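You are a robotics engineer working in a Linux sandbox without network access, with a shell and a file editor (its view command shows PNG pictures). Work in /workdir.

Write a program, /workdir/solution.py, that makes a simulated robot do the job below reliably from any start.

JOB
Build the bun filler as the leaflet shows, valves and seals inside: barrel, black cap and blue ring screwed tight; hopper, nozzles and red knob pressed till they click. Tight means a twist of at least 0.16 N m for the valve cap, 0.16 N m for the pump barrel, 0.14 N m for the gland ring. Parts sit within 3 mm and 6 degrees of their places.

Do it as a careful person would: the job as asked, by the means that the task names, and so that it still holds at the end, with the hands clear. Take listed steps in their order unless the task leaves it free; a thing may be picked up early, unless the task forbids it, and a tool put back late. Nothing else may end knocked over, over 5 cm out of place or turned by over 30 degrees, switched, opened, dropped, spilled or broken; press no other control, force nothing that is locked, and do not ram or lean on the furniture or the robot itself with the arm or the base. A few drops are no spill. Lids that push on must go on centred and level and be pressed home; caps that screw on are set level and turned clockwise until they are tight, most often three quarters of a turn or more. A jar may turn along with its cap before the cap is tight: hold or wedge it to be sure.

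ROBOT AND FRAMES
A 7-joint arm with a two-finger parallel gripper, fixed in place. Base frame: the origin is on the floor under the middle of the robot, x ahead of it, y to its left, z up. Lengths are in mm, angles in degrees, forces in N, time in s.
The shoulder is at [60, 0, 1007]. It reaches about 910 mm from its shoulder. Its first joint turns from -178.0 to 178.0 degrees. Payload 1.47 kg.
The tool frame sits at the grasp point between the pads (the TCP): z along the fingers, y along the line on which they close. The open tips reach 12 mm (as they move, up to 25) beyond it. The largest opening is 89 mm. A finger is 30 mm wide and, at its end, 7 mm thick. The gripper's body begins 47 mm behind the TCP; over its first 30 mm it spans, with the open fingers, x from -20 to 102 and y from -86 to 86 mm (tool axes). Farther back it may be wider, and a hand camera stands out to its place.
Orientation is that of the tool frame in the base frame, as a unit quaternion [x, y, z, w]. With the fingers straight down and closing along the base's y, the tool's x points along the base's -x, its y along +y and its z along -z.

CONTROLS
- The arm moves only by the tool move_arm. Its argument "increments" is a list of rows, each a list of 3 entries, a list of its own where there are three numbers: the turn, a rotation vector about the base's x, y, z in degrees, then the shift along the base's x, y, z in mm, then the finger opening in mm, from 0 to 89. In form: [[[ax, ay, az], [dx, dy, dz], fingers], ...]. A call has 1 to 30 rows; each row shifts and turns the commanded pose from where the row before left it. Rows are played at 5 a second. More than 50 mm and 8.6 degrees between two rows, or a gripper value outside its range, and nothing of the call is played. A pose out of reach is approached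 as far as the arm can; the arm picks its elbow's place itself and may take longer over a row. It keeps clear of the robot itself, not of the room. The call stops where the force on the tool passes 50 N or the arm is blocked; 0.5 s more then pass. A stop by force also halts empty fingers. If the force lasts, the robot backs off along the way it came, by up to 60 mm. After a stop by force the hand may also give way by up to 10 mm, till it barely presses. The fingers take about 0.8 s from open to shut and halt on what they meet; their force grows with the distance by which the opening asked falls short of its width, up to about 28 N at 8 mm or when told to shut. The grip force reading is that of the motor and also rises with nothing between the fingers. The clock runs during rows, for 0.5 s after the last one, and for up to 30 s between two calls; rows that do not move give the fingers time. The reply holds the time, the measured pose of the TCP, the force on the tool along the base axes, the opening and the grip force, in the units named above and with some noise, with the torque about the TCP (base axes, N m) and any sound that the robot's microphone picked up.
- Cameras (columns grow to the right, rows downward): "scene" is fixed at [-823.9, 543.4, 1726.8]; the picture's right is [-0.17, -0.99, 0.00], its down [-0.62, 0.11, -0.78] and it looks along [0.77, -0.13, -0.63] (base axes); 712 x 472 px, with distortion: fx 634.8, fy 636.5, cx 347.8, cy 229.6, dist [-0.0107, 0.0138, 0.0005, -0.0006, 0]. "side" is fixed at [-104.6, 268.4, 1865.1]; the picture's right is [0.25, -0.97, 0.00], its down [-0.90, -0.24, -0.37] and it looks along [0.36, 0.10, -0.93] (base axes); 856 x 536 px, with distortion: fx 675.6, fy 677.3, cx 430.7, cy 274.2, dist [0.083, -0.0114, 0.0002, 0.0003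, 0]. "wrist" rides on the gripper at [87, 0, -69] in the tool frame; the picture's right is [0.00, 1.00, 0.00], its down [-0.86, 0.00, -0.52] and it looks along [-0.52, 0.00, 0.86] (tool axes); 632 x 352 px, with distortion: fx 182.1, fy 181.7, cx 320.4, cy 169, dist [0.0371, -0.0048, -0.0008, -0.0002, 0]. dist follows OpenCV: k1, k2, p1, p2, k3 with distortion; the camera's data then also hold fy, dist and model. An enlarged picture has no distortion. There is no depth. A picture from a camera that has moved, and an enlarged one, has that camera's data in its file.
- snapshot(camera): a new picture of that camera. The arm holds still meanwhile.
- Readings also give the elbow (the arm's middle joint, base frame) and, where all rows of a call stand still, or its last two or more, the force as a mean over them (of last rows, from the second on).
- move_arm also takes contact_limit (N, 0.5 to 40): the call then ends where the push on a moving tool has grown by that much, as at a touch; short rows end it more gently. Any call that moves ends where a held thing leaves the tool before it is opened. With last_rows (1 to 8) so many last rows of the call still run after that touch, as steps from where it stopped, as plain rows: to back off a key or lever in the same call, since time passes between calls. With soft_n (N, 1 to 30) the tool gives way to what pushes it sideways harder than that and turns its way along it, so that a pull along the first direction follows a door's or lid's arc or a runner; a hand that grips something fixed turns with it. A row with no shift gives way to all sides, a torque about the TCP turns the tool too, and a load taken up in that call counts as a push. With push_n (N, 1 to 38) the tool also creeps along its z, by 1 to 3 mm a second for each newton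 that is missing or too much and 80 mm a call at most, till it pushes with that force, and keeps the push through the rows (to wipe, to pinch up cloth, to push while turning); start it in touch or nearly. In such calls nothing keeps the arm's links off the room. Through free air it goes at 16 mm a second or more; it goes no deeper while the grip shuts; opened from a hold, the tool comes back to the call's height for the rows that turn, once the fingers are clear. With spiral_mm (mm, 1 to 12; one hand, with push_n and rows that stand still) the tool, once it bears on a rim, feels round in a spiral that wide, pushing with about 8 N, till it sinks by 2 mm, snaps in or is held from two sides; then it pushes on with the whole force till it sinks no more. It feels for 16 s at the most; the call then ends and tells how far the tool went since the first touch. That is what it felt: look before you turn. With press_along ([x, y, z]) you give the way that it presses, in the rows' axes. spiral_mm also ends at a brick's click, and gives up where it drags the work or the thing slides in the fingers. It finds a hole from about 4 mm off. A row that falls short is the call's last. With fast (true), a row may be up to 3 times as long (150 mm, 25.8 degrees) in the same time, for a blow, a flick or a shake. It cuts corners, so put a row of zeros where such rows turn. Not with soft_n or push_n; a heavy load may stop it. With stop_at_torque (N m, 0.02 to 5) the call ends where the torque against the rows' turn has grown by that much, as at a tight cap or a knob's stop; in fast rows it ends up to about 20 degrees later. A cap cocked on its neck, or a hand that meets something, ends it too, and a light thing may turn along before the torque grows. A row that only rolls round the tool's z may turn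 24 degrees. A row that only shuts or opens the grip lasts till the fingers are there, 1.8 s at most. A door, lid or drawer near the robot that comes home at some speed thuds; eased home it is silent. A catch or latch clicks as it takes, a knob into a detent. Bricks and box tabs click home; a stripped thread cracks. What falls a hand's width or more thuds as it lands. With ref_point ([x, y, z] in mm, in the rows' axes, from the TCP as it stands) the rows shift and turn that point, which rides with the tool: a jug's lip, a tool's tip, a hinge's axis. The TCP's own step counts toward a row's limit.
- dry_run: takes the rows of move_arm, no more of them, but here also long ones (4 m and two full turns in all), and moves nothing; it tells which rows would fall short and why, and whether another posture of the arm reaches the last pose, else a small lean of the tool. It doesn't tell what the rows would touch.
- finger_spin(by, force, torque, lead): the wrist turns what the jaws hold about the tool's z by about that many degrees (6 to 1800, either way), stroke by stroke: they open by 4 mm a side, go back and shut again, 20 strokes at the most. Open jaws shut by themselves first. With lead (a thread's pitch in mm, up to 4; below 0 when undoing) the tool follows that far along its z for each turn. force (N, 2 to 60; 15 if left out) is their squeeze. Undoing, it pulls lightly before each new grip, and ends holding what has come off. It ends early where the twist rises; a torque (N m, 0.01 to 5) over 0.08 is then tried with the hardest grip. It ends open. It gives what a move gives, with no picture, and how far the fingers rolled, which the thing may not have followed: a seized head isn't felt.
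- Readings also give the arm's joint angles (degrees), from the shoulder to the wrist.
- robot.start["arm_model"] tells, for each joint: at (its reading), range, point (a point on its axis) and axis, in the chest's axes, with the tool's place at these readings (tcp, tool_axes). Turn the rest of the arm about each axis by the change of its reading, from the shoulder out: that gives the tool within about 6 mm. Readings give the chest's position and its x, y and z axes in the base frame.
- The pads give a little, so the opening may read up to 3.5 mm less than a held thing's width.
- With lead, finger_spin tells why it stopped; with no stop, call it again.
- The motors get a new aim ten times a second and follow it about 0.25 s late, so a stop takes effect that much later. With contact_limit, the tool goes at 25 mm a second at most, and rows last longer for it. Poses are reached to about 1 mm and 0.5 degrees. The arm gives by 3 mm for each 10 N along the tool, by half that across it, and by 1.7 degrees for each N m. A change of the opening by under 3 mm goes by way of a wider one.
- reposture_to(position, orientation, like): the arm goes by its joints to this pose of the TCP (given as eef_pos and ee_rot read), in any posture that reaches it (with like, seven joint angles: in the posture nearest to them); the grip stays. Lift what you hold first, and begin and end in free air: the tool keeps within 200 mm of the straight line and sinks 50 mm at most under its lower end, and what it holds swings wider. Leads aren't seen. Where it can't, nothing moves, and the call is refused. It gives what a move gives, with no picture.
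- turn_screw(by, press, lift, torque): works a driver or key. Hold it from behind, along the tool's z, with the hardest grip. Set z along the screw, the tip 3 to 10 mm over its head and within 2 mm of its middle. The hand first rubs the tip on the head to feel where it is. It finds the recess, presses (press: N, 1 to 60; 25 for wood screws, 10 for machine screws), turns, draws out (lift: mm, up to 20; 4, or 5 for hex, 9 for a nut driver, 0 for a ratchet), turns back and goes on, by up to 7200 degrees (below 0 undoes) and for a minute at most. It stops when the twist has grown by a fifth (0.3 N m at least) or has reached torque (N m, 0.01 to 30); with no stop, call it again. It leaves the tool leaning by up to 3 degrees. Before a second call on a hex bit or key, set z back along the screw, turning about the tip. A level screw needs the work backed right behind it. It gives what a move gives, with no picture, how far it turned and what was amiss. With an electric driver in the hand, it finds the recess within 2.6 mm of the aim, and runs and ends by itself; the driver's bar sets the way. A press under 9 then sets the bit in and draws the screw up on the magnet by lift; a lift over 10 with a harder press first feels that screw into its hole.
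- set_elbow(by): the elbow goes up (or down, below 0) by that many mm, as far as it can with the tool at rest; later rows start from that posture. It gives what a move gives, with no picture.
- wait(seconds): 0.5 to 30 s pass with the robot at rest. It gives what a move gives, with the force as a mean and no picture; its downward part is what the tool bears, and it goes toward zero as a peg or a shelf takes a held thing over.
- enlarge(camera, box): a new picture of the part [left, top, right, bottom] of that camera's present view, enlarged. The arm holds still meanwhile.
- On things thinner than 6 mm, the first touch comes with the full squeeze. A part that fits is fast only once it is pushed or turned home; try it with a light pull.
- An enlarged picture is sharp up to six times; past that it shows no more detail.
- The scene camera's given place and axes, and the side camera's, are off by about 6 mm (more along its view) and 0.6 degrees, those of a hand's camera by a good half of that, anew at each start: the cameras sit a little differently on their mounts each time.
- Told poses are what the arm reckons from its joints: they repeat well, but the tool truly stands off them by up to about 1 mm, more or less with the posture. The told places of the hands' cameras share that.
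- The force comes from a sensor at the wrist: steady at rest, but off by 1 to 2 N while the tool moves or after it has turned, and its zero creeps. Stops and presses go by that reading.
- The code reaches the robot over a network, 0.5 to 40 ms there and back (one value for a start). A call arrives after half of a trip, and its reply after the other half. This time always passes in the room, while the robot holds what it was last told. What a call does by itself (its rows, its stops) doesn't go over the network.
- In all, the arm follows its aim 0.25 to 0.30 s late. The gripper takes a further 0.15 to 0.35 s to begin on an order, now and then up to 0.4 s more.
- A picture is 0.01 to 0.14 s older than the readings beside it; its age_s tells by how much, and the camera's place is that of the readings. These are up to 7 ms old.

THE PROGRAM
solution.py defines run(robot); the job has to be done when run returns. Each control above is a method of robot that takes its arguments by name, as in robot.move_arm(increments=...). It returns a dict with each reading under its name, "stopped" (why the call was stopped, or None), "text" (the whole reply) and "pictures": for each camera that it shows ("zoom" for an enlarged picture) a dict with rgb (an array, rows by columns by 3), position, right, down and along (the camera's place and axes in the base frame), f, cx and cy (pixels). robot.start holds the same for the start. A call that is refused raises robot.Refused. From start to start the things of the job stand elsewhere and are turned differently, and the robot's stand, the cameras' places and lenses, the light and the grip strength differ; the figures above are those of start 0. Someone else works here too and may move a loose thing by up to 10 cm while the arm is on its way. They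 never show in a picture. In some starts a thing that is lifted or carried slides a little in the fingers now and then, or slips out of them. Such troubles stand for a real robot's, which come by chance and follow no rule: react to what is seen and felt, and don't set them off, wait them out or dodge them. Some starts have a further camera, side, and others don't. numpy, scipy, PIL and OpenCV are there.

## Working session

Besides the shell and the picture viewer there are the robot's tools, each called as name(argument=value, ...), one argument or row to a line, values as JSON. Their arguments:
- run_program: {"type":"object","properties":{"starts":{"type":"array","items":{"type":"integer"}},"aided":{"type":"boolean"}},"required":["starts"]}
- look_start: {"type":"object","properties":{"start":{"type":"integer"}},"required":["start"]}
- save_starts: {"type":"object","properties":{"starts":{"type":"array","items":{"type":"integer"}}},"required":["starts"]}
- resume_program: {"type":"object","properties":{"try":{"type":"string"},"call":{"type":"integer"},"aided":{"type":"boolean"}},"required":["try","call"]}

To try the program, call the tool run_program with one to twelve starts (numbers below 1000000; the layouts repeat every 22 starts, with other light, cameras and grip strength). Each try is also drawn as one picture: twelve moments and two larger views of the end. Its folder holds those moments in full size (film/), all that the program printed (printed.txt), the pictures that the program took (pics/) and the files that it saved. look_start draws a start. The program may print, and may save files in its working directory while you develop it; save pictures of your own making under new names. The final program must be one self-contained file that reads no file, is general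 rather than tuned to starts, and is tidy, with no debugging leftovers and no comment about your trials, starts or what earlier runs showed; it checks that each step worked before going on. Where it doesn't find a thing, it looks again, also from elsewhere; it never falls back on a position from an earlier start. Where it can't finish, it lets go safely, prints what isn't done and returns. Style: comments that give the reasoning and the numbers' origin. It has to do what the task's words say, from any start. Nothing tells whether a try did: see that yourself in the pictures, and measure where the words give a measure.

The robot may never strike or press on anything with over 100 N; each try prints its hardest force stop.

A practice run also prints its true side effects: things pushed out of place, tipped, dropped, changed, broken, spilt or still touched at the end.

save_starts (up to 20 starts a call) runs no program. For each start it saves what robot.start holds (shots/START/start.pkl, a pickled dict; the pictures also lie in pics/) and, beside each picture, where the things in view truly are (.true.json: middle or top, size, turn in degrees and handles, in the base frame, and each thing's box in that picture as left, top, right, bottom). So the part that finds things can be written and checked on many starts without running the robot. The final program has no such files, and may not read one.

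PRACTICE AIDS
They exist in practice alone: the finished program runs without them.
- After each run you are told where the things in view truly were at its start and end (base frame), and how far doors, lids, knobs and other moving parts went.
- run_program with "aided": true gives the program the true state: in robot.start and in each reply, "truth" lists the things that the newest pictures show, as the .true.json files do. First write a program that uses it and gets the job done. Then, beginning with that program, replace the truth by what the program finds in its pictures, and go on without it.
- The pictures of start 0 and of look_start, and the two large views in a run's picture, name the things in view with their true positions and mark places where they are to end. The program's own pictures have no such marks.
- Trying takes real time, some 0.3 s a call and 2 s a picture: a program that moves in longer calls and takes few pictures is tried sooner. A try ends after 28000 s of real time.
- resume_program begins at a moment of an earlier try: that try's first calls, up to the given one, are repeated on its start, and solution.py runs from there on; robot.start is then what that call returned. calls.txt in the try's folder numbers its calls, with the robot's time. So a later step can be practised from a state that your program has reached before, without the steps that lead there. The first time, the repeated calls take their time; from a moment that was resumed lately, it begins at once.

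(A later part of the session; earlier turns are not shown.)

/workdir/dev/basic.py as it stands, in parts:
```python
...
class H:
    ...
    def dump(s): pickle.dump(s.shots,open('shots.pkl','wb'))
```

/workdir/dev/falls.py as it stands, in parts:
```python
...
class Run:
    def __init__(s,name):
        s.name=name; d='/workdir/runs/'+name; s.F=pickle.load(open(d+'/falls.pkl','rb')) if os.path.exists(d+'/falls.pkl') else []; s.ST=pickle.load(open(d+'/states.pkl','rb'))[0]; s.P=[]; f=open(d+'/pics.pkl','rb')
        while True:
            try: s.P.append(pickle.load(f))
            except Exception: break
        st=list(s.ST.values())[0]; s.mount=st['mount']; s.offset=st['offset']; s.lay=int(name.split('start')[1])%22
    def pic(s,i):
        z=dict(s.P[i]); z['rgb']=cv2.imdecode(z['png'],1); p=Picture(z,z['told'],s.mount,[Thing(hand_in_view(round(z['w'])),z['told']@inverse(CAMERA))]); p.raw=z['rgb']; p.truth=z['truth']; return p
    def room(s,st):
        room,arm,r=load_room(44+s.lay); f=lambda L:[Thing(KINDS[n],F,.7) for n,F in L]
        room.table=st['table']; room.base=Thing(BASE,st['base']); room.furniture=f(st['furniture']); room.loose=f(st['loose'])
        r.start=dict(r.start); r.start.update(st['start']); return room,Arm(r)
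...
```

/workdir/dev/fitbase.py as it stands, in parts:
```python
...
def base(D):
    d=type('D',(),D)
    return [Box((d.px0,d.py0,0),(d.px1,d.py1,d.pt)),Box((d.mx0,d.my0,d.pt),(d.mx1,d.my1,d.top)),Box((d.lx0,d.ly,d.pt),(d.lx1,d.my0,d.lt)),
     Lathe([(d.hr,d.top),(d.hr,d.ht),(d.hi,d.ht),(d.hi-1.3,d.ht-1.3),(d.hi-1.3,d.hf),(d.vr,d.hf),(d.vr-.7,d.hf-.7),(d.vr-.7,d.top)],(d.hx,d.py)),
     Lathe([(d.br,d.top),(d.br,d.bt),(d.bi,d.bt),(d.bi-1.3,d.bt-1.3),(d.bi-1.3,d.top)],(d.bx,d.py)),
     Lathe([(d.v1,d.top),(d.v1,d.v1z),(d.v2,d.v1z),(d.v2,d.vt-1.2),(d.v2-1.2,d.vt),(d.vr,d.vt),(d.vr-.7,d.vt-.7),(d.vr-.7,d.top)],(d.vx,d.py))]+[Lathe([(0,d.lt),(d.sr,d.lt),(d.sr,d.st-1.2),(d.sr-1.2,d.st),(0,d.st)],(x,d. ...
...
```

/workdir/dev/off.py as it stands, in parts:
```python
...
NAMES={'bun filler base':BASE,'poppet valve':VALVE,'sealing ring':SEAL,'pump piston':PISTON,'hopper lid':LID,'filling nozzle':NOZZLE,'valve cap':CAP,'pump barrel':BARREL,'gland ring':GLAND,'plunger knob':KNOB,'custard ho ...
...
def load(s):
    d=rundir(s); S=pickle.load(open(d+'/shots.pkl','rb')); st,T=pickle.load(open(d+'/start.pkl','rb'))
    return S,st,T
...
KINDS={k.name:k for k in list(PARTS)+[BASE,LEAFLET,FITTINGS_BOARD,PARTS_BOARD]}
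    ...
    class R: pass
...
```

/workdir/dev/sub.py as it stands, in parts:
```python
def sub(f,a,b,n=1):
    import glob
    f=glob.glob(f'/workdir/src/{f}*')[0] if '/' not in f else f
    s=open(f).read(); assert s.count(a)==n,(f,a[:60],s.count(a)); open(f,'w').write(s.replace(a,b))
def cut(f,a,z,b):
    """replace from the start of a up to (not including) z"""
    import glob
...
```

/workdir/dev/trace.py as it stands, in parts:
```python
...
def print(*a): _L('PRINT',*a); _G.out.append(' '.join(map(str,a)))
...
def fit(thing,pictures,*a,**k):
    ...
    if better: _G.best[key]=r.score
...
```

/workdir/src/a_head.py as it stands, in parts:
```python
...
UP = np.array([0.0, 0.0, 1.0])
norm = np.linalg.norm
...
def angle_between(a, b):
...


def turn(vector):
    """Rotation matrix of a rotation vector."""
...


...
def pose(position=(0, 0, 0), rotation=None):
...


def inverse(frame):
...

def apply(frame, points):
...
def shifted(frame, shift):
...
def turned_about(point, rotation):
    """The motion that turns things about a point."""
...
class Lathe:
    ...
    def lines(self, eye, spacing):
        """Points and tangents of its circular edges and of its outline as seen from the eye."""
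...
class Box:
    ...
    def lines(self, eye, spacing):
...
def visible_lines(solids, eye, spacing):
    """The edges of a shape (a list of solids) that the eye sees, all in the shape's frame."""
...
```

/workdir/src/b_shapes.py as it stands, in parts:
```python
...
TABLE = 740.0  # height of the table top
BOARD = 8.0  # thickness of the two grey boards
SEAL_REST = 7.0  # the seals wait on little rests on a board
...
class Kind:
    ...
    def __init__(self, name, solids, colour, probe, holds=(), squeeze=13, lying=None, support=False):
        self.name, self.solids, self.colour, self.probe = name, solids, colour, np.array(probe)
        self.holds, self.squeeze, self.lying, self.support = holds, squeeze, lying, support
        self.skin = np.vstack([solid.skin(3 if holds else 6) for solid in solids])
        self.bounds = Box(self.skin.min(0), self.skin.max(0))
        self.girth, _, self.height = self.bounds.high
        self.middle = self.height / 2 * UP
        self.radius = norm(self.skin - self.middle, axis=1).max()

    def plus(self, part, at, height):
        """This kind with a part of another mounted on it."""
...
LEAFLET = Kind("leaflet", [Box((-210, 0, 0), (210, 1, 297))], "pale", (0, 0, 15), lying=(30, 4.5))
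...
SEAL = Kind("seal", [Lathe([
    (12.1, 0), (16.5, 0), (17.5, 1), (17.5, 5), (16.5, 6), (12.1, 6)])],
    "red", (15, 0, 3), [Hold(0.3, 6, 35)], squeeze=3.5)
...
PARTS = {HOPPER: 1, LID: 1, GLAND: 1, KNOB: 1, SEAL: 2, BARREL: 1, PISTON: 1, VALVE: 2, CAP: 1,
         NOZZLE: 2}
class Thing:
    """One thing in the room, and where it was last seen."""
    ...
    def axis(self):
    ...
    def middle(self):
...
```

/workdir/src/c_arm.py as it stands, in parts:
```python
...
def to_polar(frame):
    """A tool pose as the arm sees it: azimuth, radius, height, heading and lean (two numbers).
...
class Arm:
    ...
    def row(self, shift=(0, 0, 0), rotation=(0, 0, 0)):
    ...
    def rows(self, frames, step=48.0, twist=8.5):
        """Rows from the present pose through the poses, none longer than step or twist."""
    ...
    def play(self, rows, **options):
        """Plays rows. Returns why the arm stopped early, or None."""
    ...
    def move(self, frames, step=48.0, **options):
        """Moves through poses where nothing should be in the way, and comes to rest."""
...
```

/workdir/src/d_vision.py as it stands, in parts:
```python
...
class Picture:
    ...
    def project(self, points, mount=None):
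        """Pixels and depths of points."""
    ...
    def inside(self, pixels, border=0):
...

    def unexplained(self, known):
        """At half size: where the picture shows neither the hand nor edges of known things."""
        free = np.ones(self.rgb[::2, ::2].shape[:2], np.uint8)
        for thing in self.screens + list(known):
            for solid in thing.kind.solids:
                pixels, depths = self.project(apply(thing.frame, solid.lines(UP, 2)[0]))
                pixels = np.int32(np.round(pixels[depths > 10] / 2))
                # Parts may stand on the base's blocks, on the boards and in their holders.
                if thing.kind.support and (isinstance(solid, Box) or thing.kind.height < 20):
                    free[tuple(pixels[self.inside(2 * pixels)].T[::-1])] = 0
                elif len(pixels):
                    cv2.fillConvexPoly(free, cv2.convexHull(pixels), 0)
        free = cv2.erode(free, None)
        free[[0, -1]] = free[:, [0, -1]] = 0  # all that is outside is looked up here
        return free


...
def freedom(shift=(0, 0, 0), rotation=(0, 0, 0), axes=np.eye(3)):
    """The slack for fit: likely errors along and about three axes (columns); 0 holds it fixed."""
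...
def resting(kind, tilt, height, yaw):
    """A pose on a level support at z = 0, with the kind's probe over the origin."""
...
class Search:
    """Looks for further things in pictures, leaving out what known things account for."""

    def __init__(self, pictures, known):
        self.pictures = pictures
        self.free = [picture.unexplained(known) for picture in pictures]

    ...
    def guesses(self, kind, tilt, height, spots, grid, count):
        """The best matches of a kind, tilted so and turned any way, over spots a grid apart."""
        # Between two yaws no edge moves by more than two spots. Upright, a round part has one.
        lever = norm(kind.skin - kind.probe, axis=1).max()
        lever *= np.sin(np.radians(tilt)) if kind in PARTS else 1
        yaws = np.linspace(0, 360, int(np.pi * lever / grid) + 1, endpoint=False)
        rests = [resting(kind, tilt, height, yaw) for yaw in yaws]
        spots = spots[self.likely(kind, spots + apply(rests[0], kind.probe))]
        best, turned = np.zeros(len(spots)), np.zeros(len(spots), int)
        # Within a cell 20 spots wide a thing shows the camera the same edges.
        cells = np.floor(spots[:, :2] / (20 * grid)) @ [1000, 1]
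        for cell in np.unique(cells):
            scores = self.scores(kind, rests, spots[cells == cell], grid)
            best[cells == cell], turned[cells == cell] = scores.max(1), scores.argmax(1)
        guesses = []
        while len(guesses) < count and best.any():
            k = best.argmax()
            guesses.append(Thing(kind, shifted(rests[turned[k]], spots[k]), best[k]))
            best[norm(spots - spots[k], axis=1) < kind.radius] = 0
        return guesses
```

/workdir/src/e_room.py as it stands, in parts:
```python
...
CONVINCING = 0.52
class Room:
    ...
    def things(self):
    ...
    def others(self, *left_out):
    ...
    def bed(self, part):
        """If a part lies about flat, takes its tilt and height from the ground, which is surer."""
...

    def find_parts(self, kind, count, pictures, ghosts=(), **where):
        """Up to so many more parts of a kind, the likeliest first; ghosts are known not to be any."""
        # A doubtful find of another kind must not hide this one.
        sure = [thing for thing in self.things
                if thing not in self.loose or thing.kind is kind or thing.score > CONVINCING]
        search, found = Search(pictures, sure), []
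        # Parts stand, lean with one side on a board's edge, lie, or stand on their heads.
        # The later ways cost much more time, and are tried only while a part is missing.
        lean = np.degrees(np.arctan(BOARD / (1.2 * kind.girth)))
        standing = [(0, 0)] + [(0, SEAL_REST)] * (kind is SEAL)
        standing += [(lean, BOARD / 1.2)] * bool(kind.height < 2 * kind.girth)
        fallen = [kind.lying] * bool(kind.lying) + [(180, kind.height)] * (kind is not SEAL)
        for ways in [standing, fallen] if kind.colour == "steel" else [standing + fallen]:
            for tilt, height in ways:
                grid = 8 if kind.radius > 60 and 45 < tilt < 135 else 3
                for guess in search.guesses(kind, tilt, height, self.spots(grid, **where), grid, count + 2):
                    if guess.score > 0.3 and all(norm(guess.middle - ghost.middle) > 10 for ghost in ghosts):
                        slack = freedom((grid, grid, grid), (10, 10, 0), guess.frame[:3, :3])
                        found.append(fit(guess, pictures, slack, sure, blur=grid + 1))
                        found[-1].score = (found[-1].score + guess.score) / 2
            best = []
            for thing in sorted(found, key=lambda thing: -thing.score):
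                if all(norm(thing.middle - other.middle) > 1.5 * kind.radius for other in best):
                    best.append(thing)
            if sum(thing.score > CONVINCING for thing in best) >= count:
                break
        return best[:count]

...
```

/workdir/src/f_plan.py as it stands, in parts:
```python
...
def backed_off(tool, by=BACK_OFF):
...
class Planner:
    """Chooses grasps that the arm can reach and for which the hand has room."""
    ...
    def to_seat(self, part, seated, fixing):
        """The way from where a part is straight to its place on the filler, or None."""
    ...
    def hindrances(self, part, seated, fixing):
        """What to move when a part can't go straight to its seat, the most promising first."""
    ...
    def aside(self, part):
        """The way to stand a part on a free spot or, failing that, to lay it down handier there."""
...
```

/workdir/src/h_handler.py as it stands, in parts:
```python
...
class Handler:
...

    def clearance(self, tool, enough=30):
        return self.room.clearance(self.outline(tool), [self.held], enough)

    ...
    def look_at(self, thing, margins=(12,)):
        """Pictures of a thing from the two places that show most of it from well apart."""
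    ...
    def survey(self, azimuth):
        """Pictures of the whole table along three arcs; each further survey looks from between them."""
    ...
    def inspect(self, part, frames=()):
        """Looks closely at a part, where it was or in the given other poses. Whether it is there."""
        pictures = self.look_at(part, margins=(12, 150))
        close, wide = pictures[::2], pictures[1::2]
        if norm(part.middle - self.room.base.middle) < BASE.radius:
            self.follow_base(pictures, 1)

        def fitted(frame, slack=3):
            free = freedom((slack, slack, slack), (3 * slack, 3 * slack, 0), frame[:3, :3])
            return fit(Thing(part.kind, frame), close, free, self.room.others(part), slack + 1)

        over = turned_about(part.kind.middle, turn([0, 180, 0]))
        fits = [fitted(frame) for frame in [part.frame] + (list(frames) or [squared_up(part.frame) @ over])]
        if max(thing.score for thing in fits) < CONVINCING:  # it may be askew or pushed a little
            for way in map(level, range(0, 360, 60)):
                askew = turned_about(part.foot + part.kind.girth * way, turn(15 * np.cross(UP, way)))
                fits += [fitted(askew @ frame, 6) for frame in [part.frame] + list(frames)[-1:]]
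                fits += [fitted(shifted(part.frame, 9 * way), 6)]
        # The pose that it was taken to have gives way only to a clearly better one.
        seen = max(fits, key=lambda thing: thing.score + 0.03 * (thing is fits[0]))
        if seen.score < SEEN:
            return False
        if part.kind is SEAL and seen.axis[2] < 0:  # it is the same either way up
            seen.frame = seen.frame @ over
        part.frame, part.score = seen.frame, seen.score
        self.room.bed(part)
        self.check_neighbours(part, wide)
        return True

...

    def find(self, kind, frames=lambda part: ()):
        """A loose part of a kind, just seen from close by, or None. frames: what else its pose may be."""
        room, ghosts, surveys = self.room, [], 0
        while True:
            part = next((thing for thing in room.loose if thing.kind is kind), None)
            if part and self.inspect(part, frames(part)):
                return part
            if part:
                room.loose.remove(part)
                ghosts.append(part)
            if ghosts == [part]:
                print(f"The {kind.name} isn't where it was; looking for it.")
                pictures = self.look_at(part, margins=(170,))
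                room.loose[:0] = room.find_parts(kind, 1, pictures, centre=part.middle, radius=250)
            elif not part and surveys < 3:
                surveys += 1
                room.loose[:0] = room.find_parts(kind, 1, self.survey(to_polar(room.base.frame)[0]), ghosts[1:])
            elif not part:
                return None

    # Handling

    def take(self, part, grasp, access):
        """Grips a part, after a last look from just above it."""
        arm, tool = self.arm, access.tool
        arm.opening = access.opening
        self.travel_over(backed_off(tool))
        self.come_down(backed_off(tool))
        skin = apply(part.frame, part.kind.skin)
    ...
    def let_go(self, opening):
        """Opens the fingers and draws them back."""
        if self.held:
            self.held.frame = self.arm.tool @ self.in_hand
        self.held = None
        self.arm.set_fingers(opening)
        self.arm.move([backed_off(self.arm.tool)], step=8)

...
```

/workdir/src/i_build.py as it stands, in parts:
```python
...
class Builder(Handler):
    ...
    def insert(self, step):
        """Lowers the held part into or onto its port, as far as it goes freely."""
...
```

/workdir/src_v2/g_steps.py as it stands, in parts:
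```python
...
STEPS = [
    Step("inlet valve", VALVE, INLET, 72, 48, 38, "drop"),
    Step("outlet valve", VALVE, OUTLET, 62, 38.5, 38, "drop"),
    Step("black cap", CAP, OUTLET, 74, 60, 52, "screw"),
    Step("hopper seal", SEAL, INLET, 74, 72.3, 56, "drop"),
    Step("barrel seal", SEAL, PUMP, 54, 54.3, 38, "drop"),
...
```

View /tmp/m.jpg

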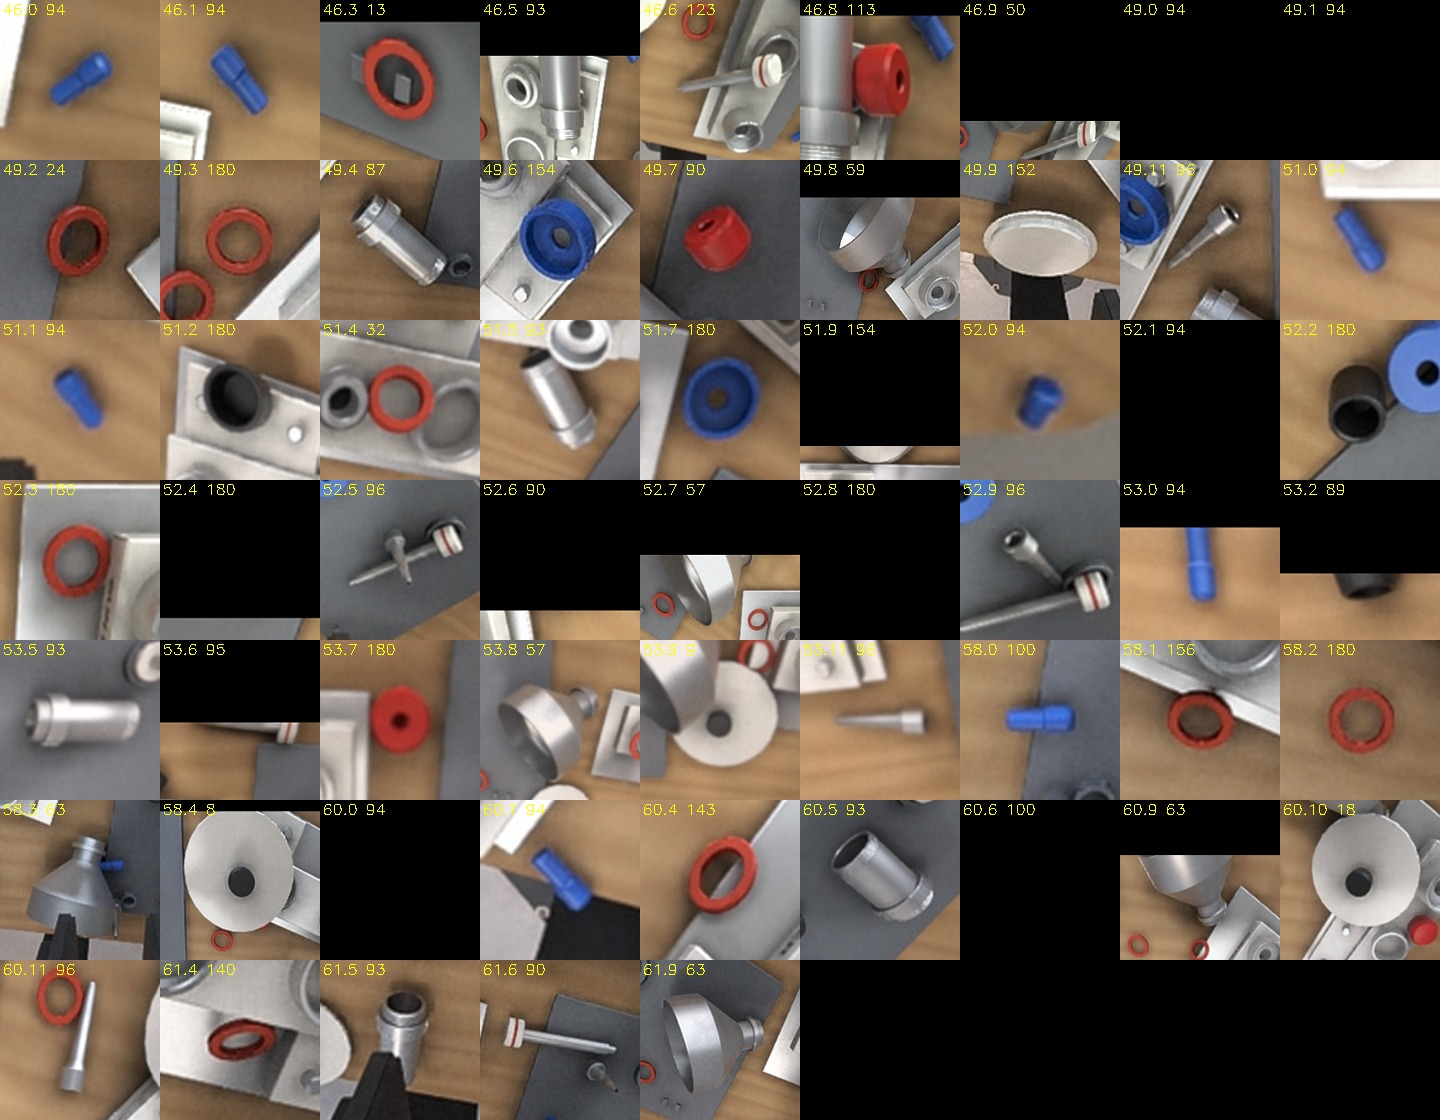

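```bash
cd /workdir && grep -l "out of reach" runs/021_*/log.txt; ./L 021_start58 112 135 q | cut -c1-260; ./L 021_start58 205 222 q | cut -c1-260; for r in 018 019 020; do ./S $r 40 | grep -o "^## [0-9a-z_]*\|[0-9]* At the [a-z ]*: the [a-z ]*slipped out\|[0-9]* At the [a-z ]*: the arm stopped" | tr '\n' ';' | sed 's/##/\n/g'; done
```

```text
runs/021_start58/log.txt
 113  164.4   fit#11 inspect valve pics [32, 34] score 0.68 moved [-0.0, -0.0, 0.5] foot [668.7, 110.1, 740.3] tilt 0.1 ERR [-0.9, -0.2, 0.9] true tilt 0
 113  164.4  > to_seat p0 g[0.0, 0.0, 49.9] c0.0 take [10.0, 619.0, 790.0, -0.0, 0.0, 0.0] o28 c0.0 put [65.0, 690.0, 828.0, 0.0, 0.0, 0.0] o28 c0.3 cpu 0.3
 115  167.1     . move_a 5 [669.0, 110.8, 912.0] F [0.2, -0.1, -0.6] w 27.6 0.0 q [6, 31, 5, 82, -3, 65, 2]
 116  171.2     . move_a 18 cont=6 [669.4, 110.7, 834.4] F [-0.1, 0.0, 0.0] w 27.6 0.0 q [6, 36, 5, 87, -3, 55, 2]
 117  171.2   fit#12 take valve pics [36] score 0.70 moved [0.2, 0.1, -0.0] foot [669.0, 110.1, 740.3] tilt 0.1 ERR [-0.7, -0.2, 0.9] true tilt 0
 118  174.3     . move_a 12 cont=6 [669.2, 109.6, 789.6] F [0.2, 0.2, 0.1] w 27.6 0.0 q [6, 40, 4, 89, -4, 50, 2]
 119  175.1     . move_a 1 [669.3, 109.7, 789.9] F [0.1, -0.2, 0.2] w 27.6 0.0 q [6, 40, 4, 89, -4, 50, 2]
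 120  176.5     . move_a 2 [669.3, 109.7, 789.9] F [0.1, -0.1, 0.3] w 12.0 27.6 q [6, 40, 5, 88, -4, 51, 2]
 121  178.2     . move_a 6 cont=10 [669.2, 109.7, 815.6] F [-0.1, 0.3, -0.4] w 12.0 28.0 q [6, 38, 5, 88, -3, 54, 2]
 123  183.3     . move_a 22 [348.0, 626.3, 949.7] F [-0.2, 0.3, 0.1] w 25.6 0.0 q [57, 54, 19, 40, -15, 86, 5] !! heard: thud
 124  184.7     . move_a 2 [348.1, 626.3, 949.7] F [-0.3, 0.2, 0.1] w 37.7 0.1 q [57, 54, 19, 40, -15, 86, 5]
 125  186.3     . move_a 7 [347.7, 625.9, 979.1] F [-0.4, 0.1, -0.4] w 37.7 0.1 q [61, 61, 17, 21, -15, 97, 3] !! out of reach, approached as far as the arm can: row 5 (row 5: the arm is stretched; short by 8.0 mm and 0.
 125  186.3 PRINT trouble the arm stopped on its way (out of reach)
 125  186.3 ==== STEP 2 black cap
 127  188.5     . move_a 7 [456.5, 452.8, 971.6] F [0.1, 0.1, -0.1] w 37.7 0.1 q [40, 26, 11, 81, -5, 72, 13]
 131  190.6     . move_a 7 [588.5, 290.1, 938.4] F [0.1, 0.5, 0.3] w 37.7 0.1 q [23, 27, 6, 85, -3, 67, -7]
 133  190.6   fit#13 inspect black cap pics [37, 39] score 0.58 moved [-0.1, -0.0, -0.7] foot [549.9, 393.7, 747.7] tilt 0.7 ERR [-0.7, -0.4, 0.3] true tilt 0
 133  190.6   fit#14 check_neighbours nozzle pics [40] score 0.45 moved [-0.1, -0.0, -0.0] foot [673.1, 253.2, 746.4] tilt 1.5 ERR [-0.7, -1.0, -1.1] true tilt 0
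 133  190.6  > to_seat None cpu 0.5
 133  190.6 ==== STEP 3 hopper seal
 135  195.2     . move_a 15 [173.3, 611.0, 931.1] F [-0.5, 0.2, -0.1] w 37.7 0.1 q [60, 34, 25, 79, -14, 70, -1]
 205  273.5   fit#20 inspect piston pics [59, 61] score 0.68 moved [-0.1, -0.2, -0.2] foot [630.8, 340.3, 747.9] tilt 0.1 ERR [-1.0, -0.9, 1.0] true tilt 0
 205  273.5   fit#21 check_neighbours lid pics [60, 62] score 0.06 moved [0.6, 0.1, -0.2] foot [201.2, 650.9, 748.0] tilt 0.2 ERR [-24.4, -80.5, 1.1] true tilt 0
 205  273.5  > find_parts ('lid', [([225.0, 731.0, 765.0], 2, 0.67)]) cpu 0.2
 205  273.5  > to_seat p0 g[0.0, 0.0, 118.9] c0.0 take [31.0, 665.0, 867.0, 0.0, -0.0, 0.0] o28 c0.0 put [61.0, 655.0, 903.0, 0.0, 0.0, 0.0] o28 c0.0 cpu 0.7
 207  277.8     . move_a 5 [631.3, 340.7, 910.9] F [-0.1, -0.1, 0.0] w 27.6 0.1 q [26, 43, 8, 63, -6, 73, 2]
 208  279.0     . move_a 3 cont=6 [630.1, 339.9, 912.0] F [0.1, 0.1, -0.1] w 27.6 0.1 q [25, 43, 8, 64, -6, 73, 2]
 209  279.0   fit#22 take piston pics [63] score 0.65 moved [0.4, 0.1, -0.0] foot [631.2, 340.4, 747.8] tilt 0.1 ERR [-0.6, -0.8, 0.9] true tilt 0
 210  282.0     . move_a 12 cont=6 [631.4, 340.4, 866.7] F [-0.2, 0.1, 0.5] w 27.6 0.0 q [25, 44, 8, 68, -6, 66, 2]
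 211  283.6     . move_a 2 [631.4, 340.4, 866.8] F [-0.2, 0.3, 0.6] w 12.0 28.3 q [25, 44, 8, 68, -6, 66, 2]
 212  285.4     . move_a 6 cont=10 [631.3, 340.6, 892.0] F [0.1, 0.0, -1.6] w 12.0 27.8 q [25, 43, 8, 66, -5, 69, 2]
 214  289.1     . move_a 15 [382.5, 570.5, 1027.9] F [-0.1, -0.2, -0.2] w 26.0 0.1 q [54, 44, 15, 43, -10, 92, 4] !! heard: thud
 215  290.4     . move_a 2 [382.6, 570.5, 1027.9] F [-0.1, -0.3, -0.2] w 37.9 0.1 q [54, 44, 15, 43, -10, 92, 4]
 216  292.0     . move_a 7 [381.3, 568.9, 1056.7] F [0.0, -0.2, -0.3] w 37.9 0.0 q [57, 52, 12, 23, -10, 104, 2] !! out of reach, approached as far as the arm can: row 5 (row 5: the arm is stretched; short by 9.0 mm and 
 216  292.0 PRINT trouble the arm stopped on its way (out of reach)
 216  292.0 ==== STEP 7 blue ring
 217  294.3     . move_a 3 [357.0, 526.3, 1111.4] F [0.0, 0.0, -0.3] w 37.9 0.1 q [55, 33, 10, 47, -5, 99, 2]
 218  295.8     . repost 0 [306.0, 436.2, 1110.7] F [-0.2, 0.0, -0.2] w 37.9 0.1 q [57, 5, 3, 87, 0, 87, 0]
 220  298.2     . move_a 8 [507.6, 511.6, 972.0] F [0.2, -0.1, -0.1] w 37.9 0.1 q [49, 49, -1, 42, 1, 87, 8]

 018_start0;
 018_start12;
 018_start13;247 At the second nozzle: the arm stopped;266 At the second nozzle: the arm stopped;282 At the second nozzle: the arm stopped;297 At the second nozzle: the nozzle slipped out;329 At the second nozzle: the nozzle slipped out;364 At the second nozzle: the nozzle slipped out;416 At the second nozzle: the nozzle slipped out;
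 018_start15;
 018_start5;
 018_start6;
 018_start7;
 018_start8;
 019_start66;
 019_start75;
 019_start76;
 019_start78;
 019_start79;284 At the barrel seal: the seal slipped out;
 019_start80;
 019_start81;
 019_start85;
 020_start67;384 At the piston: the arm stopped;760 At the first nozzle: the arm stopped;
 020_start68;293 At the barrel seal: the arm stopped;
 020_start69;269 At the hopper seal: the seal slipped out;325 At the hopper seal: the seal slipped out;
 020_start70;
 020_start78;
 020_start80;94 At the inlet valve: the valve slipped out;
 020_start81;622 At the lid: the arm stopped;
 020_start84;146 At the outlet valve: the arm stopped;
```

```bash
cd /workdir && cp -r src src_v3 && nproc && free -g | head -2 && cat dev/sub.py && python - <<'EOF'
exec(open('dev/sub.py').read())
cut('d_','    def unexplained(self, known):','        free = cv2.erode(free, None)','''    def unexplained(self, known, heaped):
        """At half size: where the picture shows neither the hand nor known things.

        Of the boards and the base's blocks only the edges are left out, since parts stand on
        them; where parts may be heaped on one another, that goes for all things.
        """
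        free = np.ones(self.rgb[::2, ::2].shape[:2], np.uint8)
        for thing in self.screens + list(known):
            for solid in thing.kind.solids:
                if heaped and thing not in self.screens:
                    points = visible_lines([solid], apply(inverse(thing.frame), self.eye), 1.5)[0]
                else:
                    points = solid.lines(UP, 2)[0]
                pixels, depths = self.project(apply(thing.frame, points))
                pixels = np.int32(np.round(pixels[depths > 10] / 2))
                flat = thing.kind.support and (isinstance(solid, Box) or thing.kind.height < 20)
                if flat or heaped and thing not in self.screens:
                    free[tuple(pixels[self.inside(2 * pixels)].T[::-1])] = 0
                elif len(pixels):
                    cv2.fillConvexPoly(free, cv2.convexHull(pixels), 0)
''')
sub('d_','''    def __init__(self, pictures, known):
        self.pictures = pictures
        self.free = [picture.unexplained(known) for picture in pictures]''','''    def __init__(self, pictures, known, heaped=False):
        self.pictures = pictures
        self.free = [picture.unexplained(known, heaped) for picture in pictures]''')
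EOF
cat > dev/test_fallen.py <<'EOF'
__name__='x'; exec(open('/workdir/dev/falls.py').read())
def perches(self,kind,grid,**where):
    spots=self.spots(grid,**where)[:,:2]
    skin=np.vstack([apply(t.frame,t.kind.skin) for t in self.things if t.kind is not LEAFLET]); out=[]
    for z in np.arange(TABLE,skin[:,2].max()+grid,2*grid):
        spots=spots[cKDTree(skin[skin[:,2]>z-grid,:2]).query(spots)[0]<kind.radius]
        out.append(np.c_[spots,np.full(len(spots),z)])
    return np.vstack(out)
def askew(room,kind,P,grid,n=8,**where):
    search=Search(P,room.things,True); spots=perches(room,kind,grid,**where); G=[]
    lever=norm(kind.skin-kind.probe,axis=1).max()
    for tilt in np.linspace(0,180,int(np.pi*lever/grid/2)+2):
        h=-apply(resting(kind,tilt,0,0),kind.skin)[:,2].min()
        G+=search.guesses(kind,tilt,h,spots,grid,3)
    G.sort(key=lambda g:-g.score); F=[]
    for g in G[:n]:
        f=fit(g,P,freedom((grid,grid,grid),(10,10,0),g.frame[:3,:3]),room.things,blur=grid+1); f.g=g.score; F.append(f)
    return len(spots),F
for a in sys.argv[1:]:
    r,k,grid=a.split('.'); R=Run('021_start'+r); name,frame,ids,st=R.F[int(k)]; kind=KINDS[name]
    _,_,ids,st=R.F[-1]; P=[R.pic(i) for i in ids]; room,arm=R.room(st)
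    T={tuple(np.round(t['centre'],-1)):t for p in P for t in p.truth if NAMES.get(t['name']) is kind}.values()
    def d(f):
        t=min(T,key=lambda t:norm(f.middle-t['centre'])); return f"{getattr(f,'g',0):.2f}/{f.score:.2f}({norm(f.middle-t['centre']):.0f}mm,{angle_between(f.axis,UP):.0f}/{t['tilt']})"
    t0=time.time(); S=room.find_parts(kind,1,P); t1=time.time(); n,F=askew(room,kind,P,int(grid))
    print(a,name,'std',*map(d,S),f'{t1-t0:.0f}s | {n} spots',*map(d,F),f'{time.time()-t1:.0f}s',flush=True)
EOF
printf '%s\n' 46.6.8 49.9.8 49.6.3 51.4.3 58.4.8 46.9.8 52.9.8 51.2.3 | timeout 560 xargs -P4 -n1 python dev/test_fallen.py
```

```text
2
               total        used        free      shared  buff/cache   available
Mem:               3           0           3           0           0           3
def sub(f,a,b,n=1):
    import glob
    f=glob.glob(f'/workdir/src/{f}*')[0] if '/' not in f else f
    s=open(f).read(); assert s.count(a)==n,(f,a[:60],s.count(a)); open(f,'w').write(s.replace(a,b))
def cut(f,a,z,b):
    """replace from the start of a up to (not including) z"""
    import glob
    f=glob.glob(f'/workdir/src/{f}*')[0] if '/' not in f else f
    s=open(f).read(); assert s.count(a)==1,(f,a,s.count(a)); i=s.index(a); j=s.index(z,i+1) if z else len(s); open(f,'w').write(s[:i]+b+s[j:])
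49.9.8 lid std 7s | 10550 spots 0.53/0.28(268mm,101/152) 0.52/0.26(284mm,113/152) 0.51/0.40(270mm,15/152) 0.51/0.41(271mm,7/152) 0.50/0.35(275mm,35/152) 0.49/0.26(279mm,97/152) 0.48/0.29(280mm,125/152) 0.47/0.29(279mm,43/152) 10s
51.4.3 seal std 0.00/0.73(1mm,1/0) 4s | 105733 spots 0.72/0.77(1mm,4/0) 0.72/0.77(1mm,176/0) 0.71/0.77(1mm,179/0) 0.70/0.77(1mm,0/0) 0.69/0.76(1mm,6/0) 0.69/0.77(1mm,178/0) 0.68/0.78(1mm,176/0) 0.68/0.77(1mm,4/0) 16s
49.6.3 blue ring std 0.00/0.61(2mm,165/162) 7s | 88040 spots 0.63/0.69(2mm,164/162) 0.61/0.62(11mm,6/162) 0.61/0.69(2mm,165/162) 0.60/0.69(2mm,164/162) 0.60/0.60(8mm,12/162) 0.60/0.57(5mm,26/162) 0.60/0.63(11mm,9/162) 0.59/0.60(4mm,10/162) 16s
58.4.8 lid std 0.00/0.63(1mm,8/8) 7s | 15513 spots 0.74/0.82(1mm,8/8) 0.68/0.83(1mm,8/8) 0.63/0.82(1mm,8/8) 0.63/0.44(14mm,172/8) 0.61/0.44(14mm,172/8) 0.61/0.53(293mm,110/8) 0.60/0.43(263mm,74/8) 0.57/0.44(13mm,172/8) 11s
46.6.8 piston std 0.00/0.49(17mm,103/123) 10s | 11312 spots 0.62/0.38(344mm,152/123) 0.61/0.35(342mm,13/123) 0.61/0.72(2mm,124/123) 0.61/0.32(336mm,167/123) 0.60/0.35(338mm,146/123) 0.59/0.47(11mm,111/123) 0.59/0.38(339mm,26/123) 0.58/0.42(332mm,98/123) 30s
52.9.8 nozzle std 0.00/0.61(3mm,96/96) 23s | 9131 spots 0.76/0.64(3mm,97/96) 0.72/0.63(3mm,96/96) 0.69/0.55(4mm,88/96) 0.66/0.47(4mm,111/96) 0.65/0.38(35mm,24/96) 0.65/0.40(43mm,12/96) 0.65/0.39(28mm,39/96) 0.65/0.45(10mm,63/96) 10s
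51.2.3 black cap std 0.00/0.65(1mm,1/180) 9s | 118788 spots 0.61/0.71(1mm,1/180) 0.58/0.66(1mm,179/180) 0.55/0.71(2mm,0/180) 0.51/0.65(1mm,179/180) 0.48/0.45(217mm,178/180) 0.48/0.40(217mm,171/180) 0.47/0.42(215mm,7/180) 0.47/0.43(9mm,21/180) 17s
46.9.8 hopper std 0.00/0.57(1mm,50/50) 20s | 13442 spots 0.64/0.65(1mm,50/50) 0.53/0.65(1mm,50/50) 0.52/0.26(7mm,74/50) 0.51/0.65(1mm,50/50) 0.50/0.31(91mm,166/50) 0.50/0.29(24mm,83/50) 0.50/0.32(100mm,176/50) 0.48/0.28(336mm,129/50) 35s
```

```bash
cd /workdir && cat > /tmp/sc.py <<'EOF'
import glob,re,collections,numpy as np
D=collections.defaultdict(list); M=collections.defaultdict(list)
for f in glob.glob('/workdir/runs/019*/log.txt')+glob.glob('/workdir/runs/02*/log.txt')+glob.glob('/workdir/runs/018*/log.txt'):
    last=None
    for l in open(f):
        m=re.search(r'^ *(\d+).*fit#\d+ inspect (.*) pics .* score ([\d.]+) moved',l)
        if m and m[2]!='base': last=(m[2],float(m[3]),f[14:-8]+':'+m[1])
        if last and '> to_seat' in l: D[last[0]].append(last[1:]); last=None
        if last and ' DONE' in l: M[last[0]].append(last[1:]); last=None
for T in D,M:
    for k,v in T.items(): v.sort(); print(k,len(v),'median',v[len(v)//2][0],v[:3])
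    print()
EOF
python /tmp/sc.py
```

```text
valve 50 median 0.69 [(0.53, '019_start85:134'), (0.57, '019_start78:135'), (0.58, '020_start78:155')]
black cap 25 median 0.57 [(0.48, '020_start69:184'), (0.5, '020_start78:204'), (0.51, '019_start78:187')]
seal 73 median 0.72 [(0.64, '020_start69:318'), (0.65, '020_start69:301'), (0.65, '020_start69:336')]
barrel 26 median 0.66 [(0.54, '020_start78:348'), (0.55, '019_start78:318'), (0.56, '019_start78:349')]
piston 22 median 0.67 [(0.53, '020_start67:395'), (0.58, '021_start51:252'), (0.61, '021_start53:251')]
blue ring 25 median 0.67 [(0.61, '021_start49:253'), (0.62, '020_start78:544'), (0.63, '019_start85:506')]
red knob 20 median 0.64 [(0.5, '020_start69:610'), (0.56, '020_start78:609'), (0.57, '021_start61:304')]
hopper 45 median 0.74 [(0.58, '019_start78:621'), (0.58, '020_start78:657'), (0.6, '018_start12:109')]
lid 29 median 0.76 [(0.61, '021_start46:357'), (0.66, '021_start52:325'), (0.7, '018_start13:136')]
nozzle 102 median 0.65 [(0.54, '021_start51:368'), (0.56, '018_start8:240'), (0.56, '019_start78:835')]

valve 31 median 0.7 [(0.6, '020_start69:176'), (0.61, '020_start78:147'), (0.62, '019_start78:127')]
black cap 15 median 0.68 [(0.61, '019_start85:226'), (0.65, '019_start81:225'), (0.66, '020_start69:251')]
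seal 26 median 0.77 [(0.69, '020_start68:273'), (0.7, '019_start78:270'), (0.7, '020_start81:268')]
barrel 12 median 0.71 [(0.65, '020_start78:451'), (0.66, '019_start78:417'), (0.69, '020_start81:357')]
piston 12 median 0.77 [(0.68, '020_start81:442'), (0.74, '019_start85:469'), (0.75, '019_start76:489')]
blue ring 12 median 0.72 [(0.6, '020_start69:602'), (0.64, '019_start85:563'), (0.67, '019_start75:614')]
red knob 12 median 0.77 [(0.69, '020_start69:649'), (0.7, '020_start78:649'), (0.71, '019_start78:613')]
hopper 19 median 0.8 [(0.73, '019_start78:696'), (0.73, '020_start78:732'), (0.74, '018_start6:157')]
lid 19 median 0.76 [(0.72, '018_start6:206'), (0.72, '019_start78:761'), (0.72, '020_start70:722')]
nozzle 32 median 0.65 [(0.57, '020_start67:892'), (0.57, '020_start78:836'), (0.59, '019_start75:867')]
```

```bash
cd /workdir && python - <<'EOF'
exec(open('dev/sub.py').read())
cut('d_','    def unexplained(self, known, heaped):','        free = cv2.erode(free, None)','''    def unexplained(self, known, heaped):
        """At half size: where the picture shows neither the hand nor known things.

        Of the boards and the base's blocks only the edges are left out, since parts stand on
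        them. Where parts may be heaped on anything, that goes for sockets and parts too.
        """
        free = np.ones(self.rgb[::2, ::2].shape[:2], np.uint8)
        for thing in self.screens + list(known):
            laden = heaped and thing not in self.screens and thing.kind is not LEAFLET
            eye = apply(inverse(thing.frame), self.eye)
            for solid in thing.kind.solids:
                points, _ = visible_lines([solid], eye, 1.5) if laden else solid.lines(UP, 2)
                pixels, depths = self.project(apply(thing.frame, points))
                pixels = np.int32(np.round(pixels[depths > 10] / 2))
                if laden or thing.kind.support and (isinstance(solid, Box) or thing.kind.height < 20):
                    free[tuple(pixels[self.inside(2 * pixels)].T[::-1])] = 0
                elif len(pixels):
                    cv2.fillConvexPoly(free, cv2.convexHull(pixels), 0)
''')
cut('e_','    def find_parts(','    def clearance(','''    def perches(self, kind, grid, **where):
        """Places at all heights where a part's lowest point may be if it leans or lies on a thing."""
        skin = np.vstack([apply(thing.frame, thing.kind.skin) for thing in self.things
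                          if thing.kind is not LEAFLET])
        spots, layers = self.spots(grid, **where), []
        # Seen from above, an error in height shows half as much as one across.
        for height in np.arange(TABLE, skin[:, 2].max() + grid, 2 * grid):
            layers.append(spots * [1, 1, 0] + height * UP)
            props = cKDTree(skin[skin[:, 2] > height + grid, :2])
            spots = spots[props.query(spots[:, :2])[0] < kind.radius]
        return np.vstack(layers)

    def ways_to_rest(self, kind, **where):
        """Groups of (tilt, height, spots, grid) for a part, from the usual to the rare and costly."""
        def on_ground(tilt, height):
            grid = 8 if kind.radius > 60 and 45 < tilt < 135 else 3
            return tilt, height, self.spots(grid, **where), grid

        # Parts stand or lean with one side on a board's edge; they lie or stand on their heads.
        lean = np.degrees(np.arctan(BOARD / (1.2 * kind.girth)))
        standing = [(0, 0)] + [(0, SEAL_REST)] * (kind is SEAL)
        standing += [(lean, BOARD / 1.2)] * bool(kind.height < 2 * kind.girth)
        fallen = [kind.lying] * bool(kind.lying) + [(180, kind.height)] * (kind is not SEAL)
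        for ways in [standing, fallen] if kind.colour == "steel" else [standing + fallen]:
            yield False, [on_ground(*way) for way in ways]
        # A part that has fallen may also be heaped on other things, at any tilt.
        grid = 3 if kind.radius < 30 else 8
        spots = self.perches(kind, grid, **where)
        yield True, [(tilt, -apply(resting(kind, tilt, 0, 0), kind.skin)[:, 2].min(), spots, grid)
                     for tilt in np.linspace(0, 180, int(np.pi / 2 * kind.lever / grid) + 2)]

    def find_parts(self, kind, count, pictures, ghosts=(), instead=None, **where):
        """Up to so many more parts of a kind, the likeliest first.

        ghosts are finds that have turned out not to be any; instead is a part to be found anew.
        """
        # A doubtful find of another kind must not hide this one.
        sure = [thing for thing in self.others(instead)
                if thing not in self.loose or thing.kind is kind or thing.score > CONVINCING]
        found = []
        for heaped, ways in self.ways_to_rest(kind, **where):
            search = Search(pictures, sure, heaped)
            for tilt, height, spots, grid in ways:
                for guess in search.guesses(kind, tilt, height, spots, grid, count + 2):
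                    if guess.score > 0.3 and all(norm(guess.middle - ghost.middle) > 10 for ghost in ghosts):
                        slack = freedom((grid, grid, grid), (10, 10, 0), guess.frame[:3, :3])
                        found.append(fit(guess, pictures, slack, sure, blur=grid + 1))
                        # The fit also counts edges that belong to known things; the guess doesn't.
                        found[-1].score -= max(found[-1].score - guess.score, 0) / 2
            best = []
            for thing in sorted(found, key=lambda thing: -thing.score):
                if all(norm(thing.middle - other.middle) > 1.5 * kind.radius for other in best):
                    best.append(thing)
            if sum(thing.score > CONVINCING for thing in best) >= count:
                break
        return best[:count]

''')
sub('b_','''        self.radius = norm(self.skin - self.middle, axis=1).max()
''','''        self.radius = norm(self.skin - self.middle, axis=1).max()
        self.lever = norm(self.skin - self.probe, axis=1).max()
''')
sub('d_','''        lever = norm(kind.skin - kind.probe, axis=1).max()
        lever *= np.sin(np.radians(tilt)) if kind in PARTS else 1
''','''        lever = kind.lever * (np.sin(np.radians(tilt)) if kind in PARTS else 1)
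''')
sub('h_','''                fits += [fitted(shifted(part.frame, 9 * way), 6)]
''','''                fits += [fitted(shifted(part.frame, 9 * way), 6)]
            fits += [fitted(thing.frame) for thing in self.room.find_parts(
                part.kind, 1, wide, instead=part, centre=part.middle, radius=part.kind.lever)]
''')
cut('h_','    def find(self, kind','    # Handling','''    def sightings(self, kind):
        """Where a part of a kind may be: where it was, near there, and anywhere on the table."""
        room, ghosts = self.room, []
        for part in [thing for thing in room.loose if thing.kind is kind][:1]:
            room.loose.remove(part)
            yield part
            print(f"The {kind.name} isn't where it was; looking for it.")
            with suppress(Mishap):
                pictures = self.look_at(part, margins=(170,))
                yield from room.find_parts(kind, 1, pictures, centre=part.middle, radius=250)
        for _ in range(3):
            pictures = self.survey(to_polar(room.base.frame)[0])
            for _ in range(2):
                found = room.find_parts(kind, 1, pictures, ghosts)
                ghosts += found
                yield from found

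    def find(self, kind, frames):
        """A loose part of a kind, just seen from close by, or None. frames: what else its pose may be."""
        for part in self.sightings(kind):
            self.room.loose.insert(0, part)
            with suppress(Mishap):
                if self.inspect(part, frames(part)):
                    return part
            self.room.loose.remove(part)
        return None

''')
sub('h_','''        self.arm.move([backed_off(self.arm.tool)], step=8)''','''        self.arm.play(self.arm.rows([backed_off(self.arm.tool)], 8) + [self.arm.row()])''')
sub('h_','"""Opens the fingers and draws them back."""','"""Opens the fingers and draws them back, as far as the arm reaches."""')
EOF
cat > dev/test_fallen.py <<'EOF'
__name__='x'; exec(open('/workdir/dev/falls.py').read())
for r in sys.argv[1:]:
    R=Run('021_start'+r); _,_,ids,st=R.F[-1]; P=[R.pic(i) for i in ids]; room,arm=R.room(st); room.loose=[]; out=[]; t0=time.time()
    for kind,n in PARTS.items():
        T=list({tuple(np.round(t['centre'],-1)):t for p in P for t in p.truth if NAMES.get(t['name']) is kind}.values()); t1=time.time()
        G=room.find_parts(kind,n,P); room.loose+=G
        def d(f):
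            if not T: return f'{f.score*100:.0f}(none)'
            t=min(T,key=lambda t:norm(f.middle-t['centre'])); e=norm(f.middle-t['centre']); a=angle_between(f.axis,UP); bad=e>4 or min(abs(a-t['tilt']),abs(180-a-t['tilt']) if kind is SEAL else 99)>8
            return f"{f.score*100:.0f}"+(f"(BAD {e:.0f}mm {a:.0f}/{t['tilt']} at {np.round(f.middle)})" if bad else '')
        out.append(kind.name.split()[-1]+' '+','.join(map(d,G))+(' MISSING' if len(G)<n else '')+(f' [{time.time()-t1:.0f}s]' if time.time()-t1>15 else ''))
    print(r,' '.join(out),flush=True)
    pickle.dump([(t.kind.name,t.frame,t.score) for t in room.loose],open(f'/workdir/dev/fallen{r}.pkl','wb'))
EOF
printf '%s\n' 46 49 51 52 53 58 60 61 | timeout 570 xargs -P2 -n1 python dev/test_fallen.py
```

```text
46 hopper 57 lid 78 ring 70 knob 54 seal 73,67 barrel 54 piston 66 [36s] valve 64,62 cap 66 nozzle 57,57
49 hopper 66 lid 51(BAD 866mm 50/152 at [-609.  706.  783.]) ring 61 knob 62 seal 66,49(BAD 779mm 108/24 at [-506.  638.  757.]) [15s] barrel 65 [16s] piston 69 valve 64,59 cap 59 nozzle 58,57
52 hopper 70 lid 43(BAD 610mm 81/180 at [229.  89. 802.]) ring 72 knob 61 seal 73,51(BAD 550mm 117/180 at [ 24. 968. 756.]) [15s] barrel 61 piston 67 valve 61,60 cap 70(BAD 3mm 1/180 at [409. 154. 757.]) nozzle 64,51(BAD 248mm 47/96 at [441. 365. 763.]) [27s]
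51 hopper 65 lid 41(BAD 116mm 163/154 at [502. 320. 746.]) ring 70 knob 66 seal 73,55(BAD 2mm 23/32 at [486. 304. 794.]) barrel 64 piston 68 [28s] valve 54 MISSING cap 65(BAD 1mm 1/180 at [521. 325. 786.]) nozzle 59,52
58 hopper 65 lid 63 ring 73 knob 67 seal 75,62 barrel 70 piston 69 valve 60(BAD 0mm 88/96 at [445. 339. 755.]),59 cap 59 nozzle 57,56
53 hopper 56 lid 74 ring 66 knob 58 seal 74,59 barrel 54 [16s] piston 69 valve 61,57 cap 60 nozzle 61,55
60 hopper 58 lid 79 ring 72 knob 66 seal 73,5(BAD 32mm 104/0 at [244. 557. 758.]) [17s] barrel 60 piston 61 valve 63,59 cap 61 nozzle 58(BAD 318mm 105/96 at [554. 461. 756.]),58 [25s]
61 hopper 62 lid 74 [16s] ring 72 knob 68 seal 74,63(BAD 1mm 11/180 at [314. 492. 754.]) barrel 62 piston 68(BAD 4mm 93/90 at [518. 396. 758.]) valve 62,60 cap 55 nozzle 72,45(BAD 69mm 147/0 at [453. 440. 827.]) [24s]
```

```bash
cd /workdir && cat dev/test_plan.py && cat > dev/test_fallplan.py <<'EOF'
__name__='x'; exec(open('/workdir/dev/falls.py').read())
def show(p): return f'p{p.grasp.pitch}'
for r in sys.argv[1:]:
    r,*only=r.split('.'); R=Run('021_start'+r); L=pickle.load(open(f'/workdir/dev/fallen{r}.pkl','rb')); out=[]
    for j,(n,F,sc) in enumerate(L):
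        kind=KINDS[n]; room,arm=R.room(R.ST[0]); part=Thing(kind,F)
        if only and str(j) not in only: continue
        if sc<.52 or min(norm(t.middle-part.middle) for t in room.loose if t.kind is kind)<4: continue
        if kind is SEAL and part.axis[2]<0: part.frame=part.frame@turned_about(kind.middle,turn([0,180,0]))
        i=max(i for i,s in enumerate(STEPS) if s.kind is kind); step=STEPS[i]; room.base.kind=KINDS[f'base{i}']
        room.loose=[part]+[t for t in room.loose if t.kind in [s.kind for s in STEPS[i+1:]]]; room.bed(part); pl=Planner(arm,room)
        part.frame=shifted(part.frame,max(0,740-apply(part.frame,kind.skin)[:,2].min())*UP)
        seated=Thing(kind,room.base.frame@pose((*step.port,step.rest if step.fixing=='drop' else step.seat-3)))
        o=f'{j}{n.split()[-1]}{angle_between(part.axis,UP):.0f}@{part.middle[2]-740:.0f}r{to_polar(part.frame)[1]:.0f}:'
        for k in range(5):
            p=pl.to_seat(part,seated,step.fixing)
            if p: o+=show(p); break
            for t in pl.hindrances(part,seated,step.fixing):
                p=pl.aside(t)
                if p: o+=('' if t is part else t.kind.name)+show(p)+'>'; t.frame=p.put.part.frame; break
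            else: o+='STUCK'; break
        else: o+='LOOP'
        if k or 'STUCK' in o: out.append(o)
    print(r,' '.join(out),flush=True)
EOF
printf '%s\n' 46 49 51 52 53 58 60 61 | timeout 570 xargs -P2 -n1 python dev/test_fallplan.py
```

```text
"""FROM=9 python dev/test_plan.py 44 45 .."""
exec(open('/workdir/dev/off.py').read())
FROM=int(os.environ.get('FROM',0))
for s in map(int,sys.argv[1:]):
    room,arm,_=load_room(s); pl=Planner(arm,room); out=[]; T0=time.time()
    for i,st in enumerate(STEPS):
        part=[t for t in room.loose if t.kind is st.kind][0]; o=st.kind.name.split()[-1]; t0=time.time()
        f=lambda p:f"p{p[0].pitch}({to_polar(p[1].tool)[3]:.0f}>{to_polar(p[2].tool)[3]:.0f} c{p[0].cost+p[1].cost+p[2].cost:.1f})"
        seat=room.base.frame@pose((*st.port,st.rest if st.fixing=="drop" else st.seat-3))
        if i>=FROM:
            for k in range(4):
                p=pl.to_seat(part,Thing(st.kind,seat),st.fixing)
                if p: o+=' '+f(p); break
                for th in pl.hindrances(part,Thing(st.kind,seat),st.fixing):
                    p=pl.aside(th)
                    if p: break
                if not p: o+=' FAIL'; break
                o+=' aside '+(th.kind.name+' ')*(th is not part)+f(p); th.frame=p[2].part.frame
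            else: o+=' FAIL'
            if 'aside' in o or 'FAIL' in o or p[0].pitch or p[1].cost+p[2].cost>3 or time.time()-t0>8: out.append(o+' %.0fs'%(time.time()-t0))
        room.loose.remove(part); room.base.kind=KINDS[f'base{i+1}']
    print(s%22,' | '.join(out),round(time.time()-T0),flush=True)
46 3knob110@46r583:p90>p-30 6barrel93@54r538:p90>p60>p0 7piston124@38r507:p68>p0 8valve94@7r414:p-40>p0 9valve94@7r628:p60>p0 11nozzle94@21r506:STUCK
49 0hopper58@44r588:p50>p0 2ring165@42r619:STUCK 6barrel86@24r537:p-30>p0 8valve94@7r686:p110>p68>p0 9valve94@7r823:p60>p0 12nozzle97@7r611:STUCK
52 3knob90@16r540:p68>p-30 7piston95@18r433:p110>p-30>p0 8valve98@8r646:p110>p-40>p0 9valve99@9r354:p-40>p0 11nozzle97@15r408:p-40>p0
51 2ring179@8r553:STUCK 6barrel93@20r373:p90>p-40>p0 8valve94@7r450:STUCK
58 1lid8@77r675:STUCK 7piston95@10r764:STUCK 8valve88@15r518:p-40>p0 9valve94@15r652:p110>p68>p0
53 3knob177@12r582:STUCK 6barrel93@28r570:p90>p-30>p0 7piston95@10r681:STUCK 8valve94@7r635:STUCK 10cap90@16r618:STUCK 12nozzle97@7r440:p110>p-40>p0
61 1lid0@89r601:STUCK 5seal11@14r554:STUCK 6barrel93@20r451:p60>p0 7piston95@18r600:p68>p0 11nozzle86@12r583:p110>p-40>p0
```

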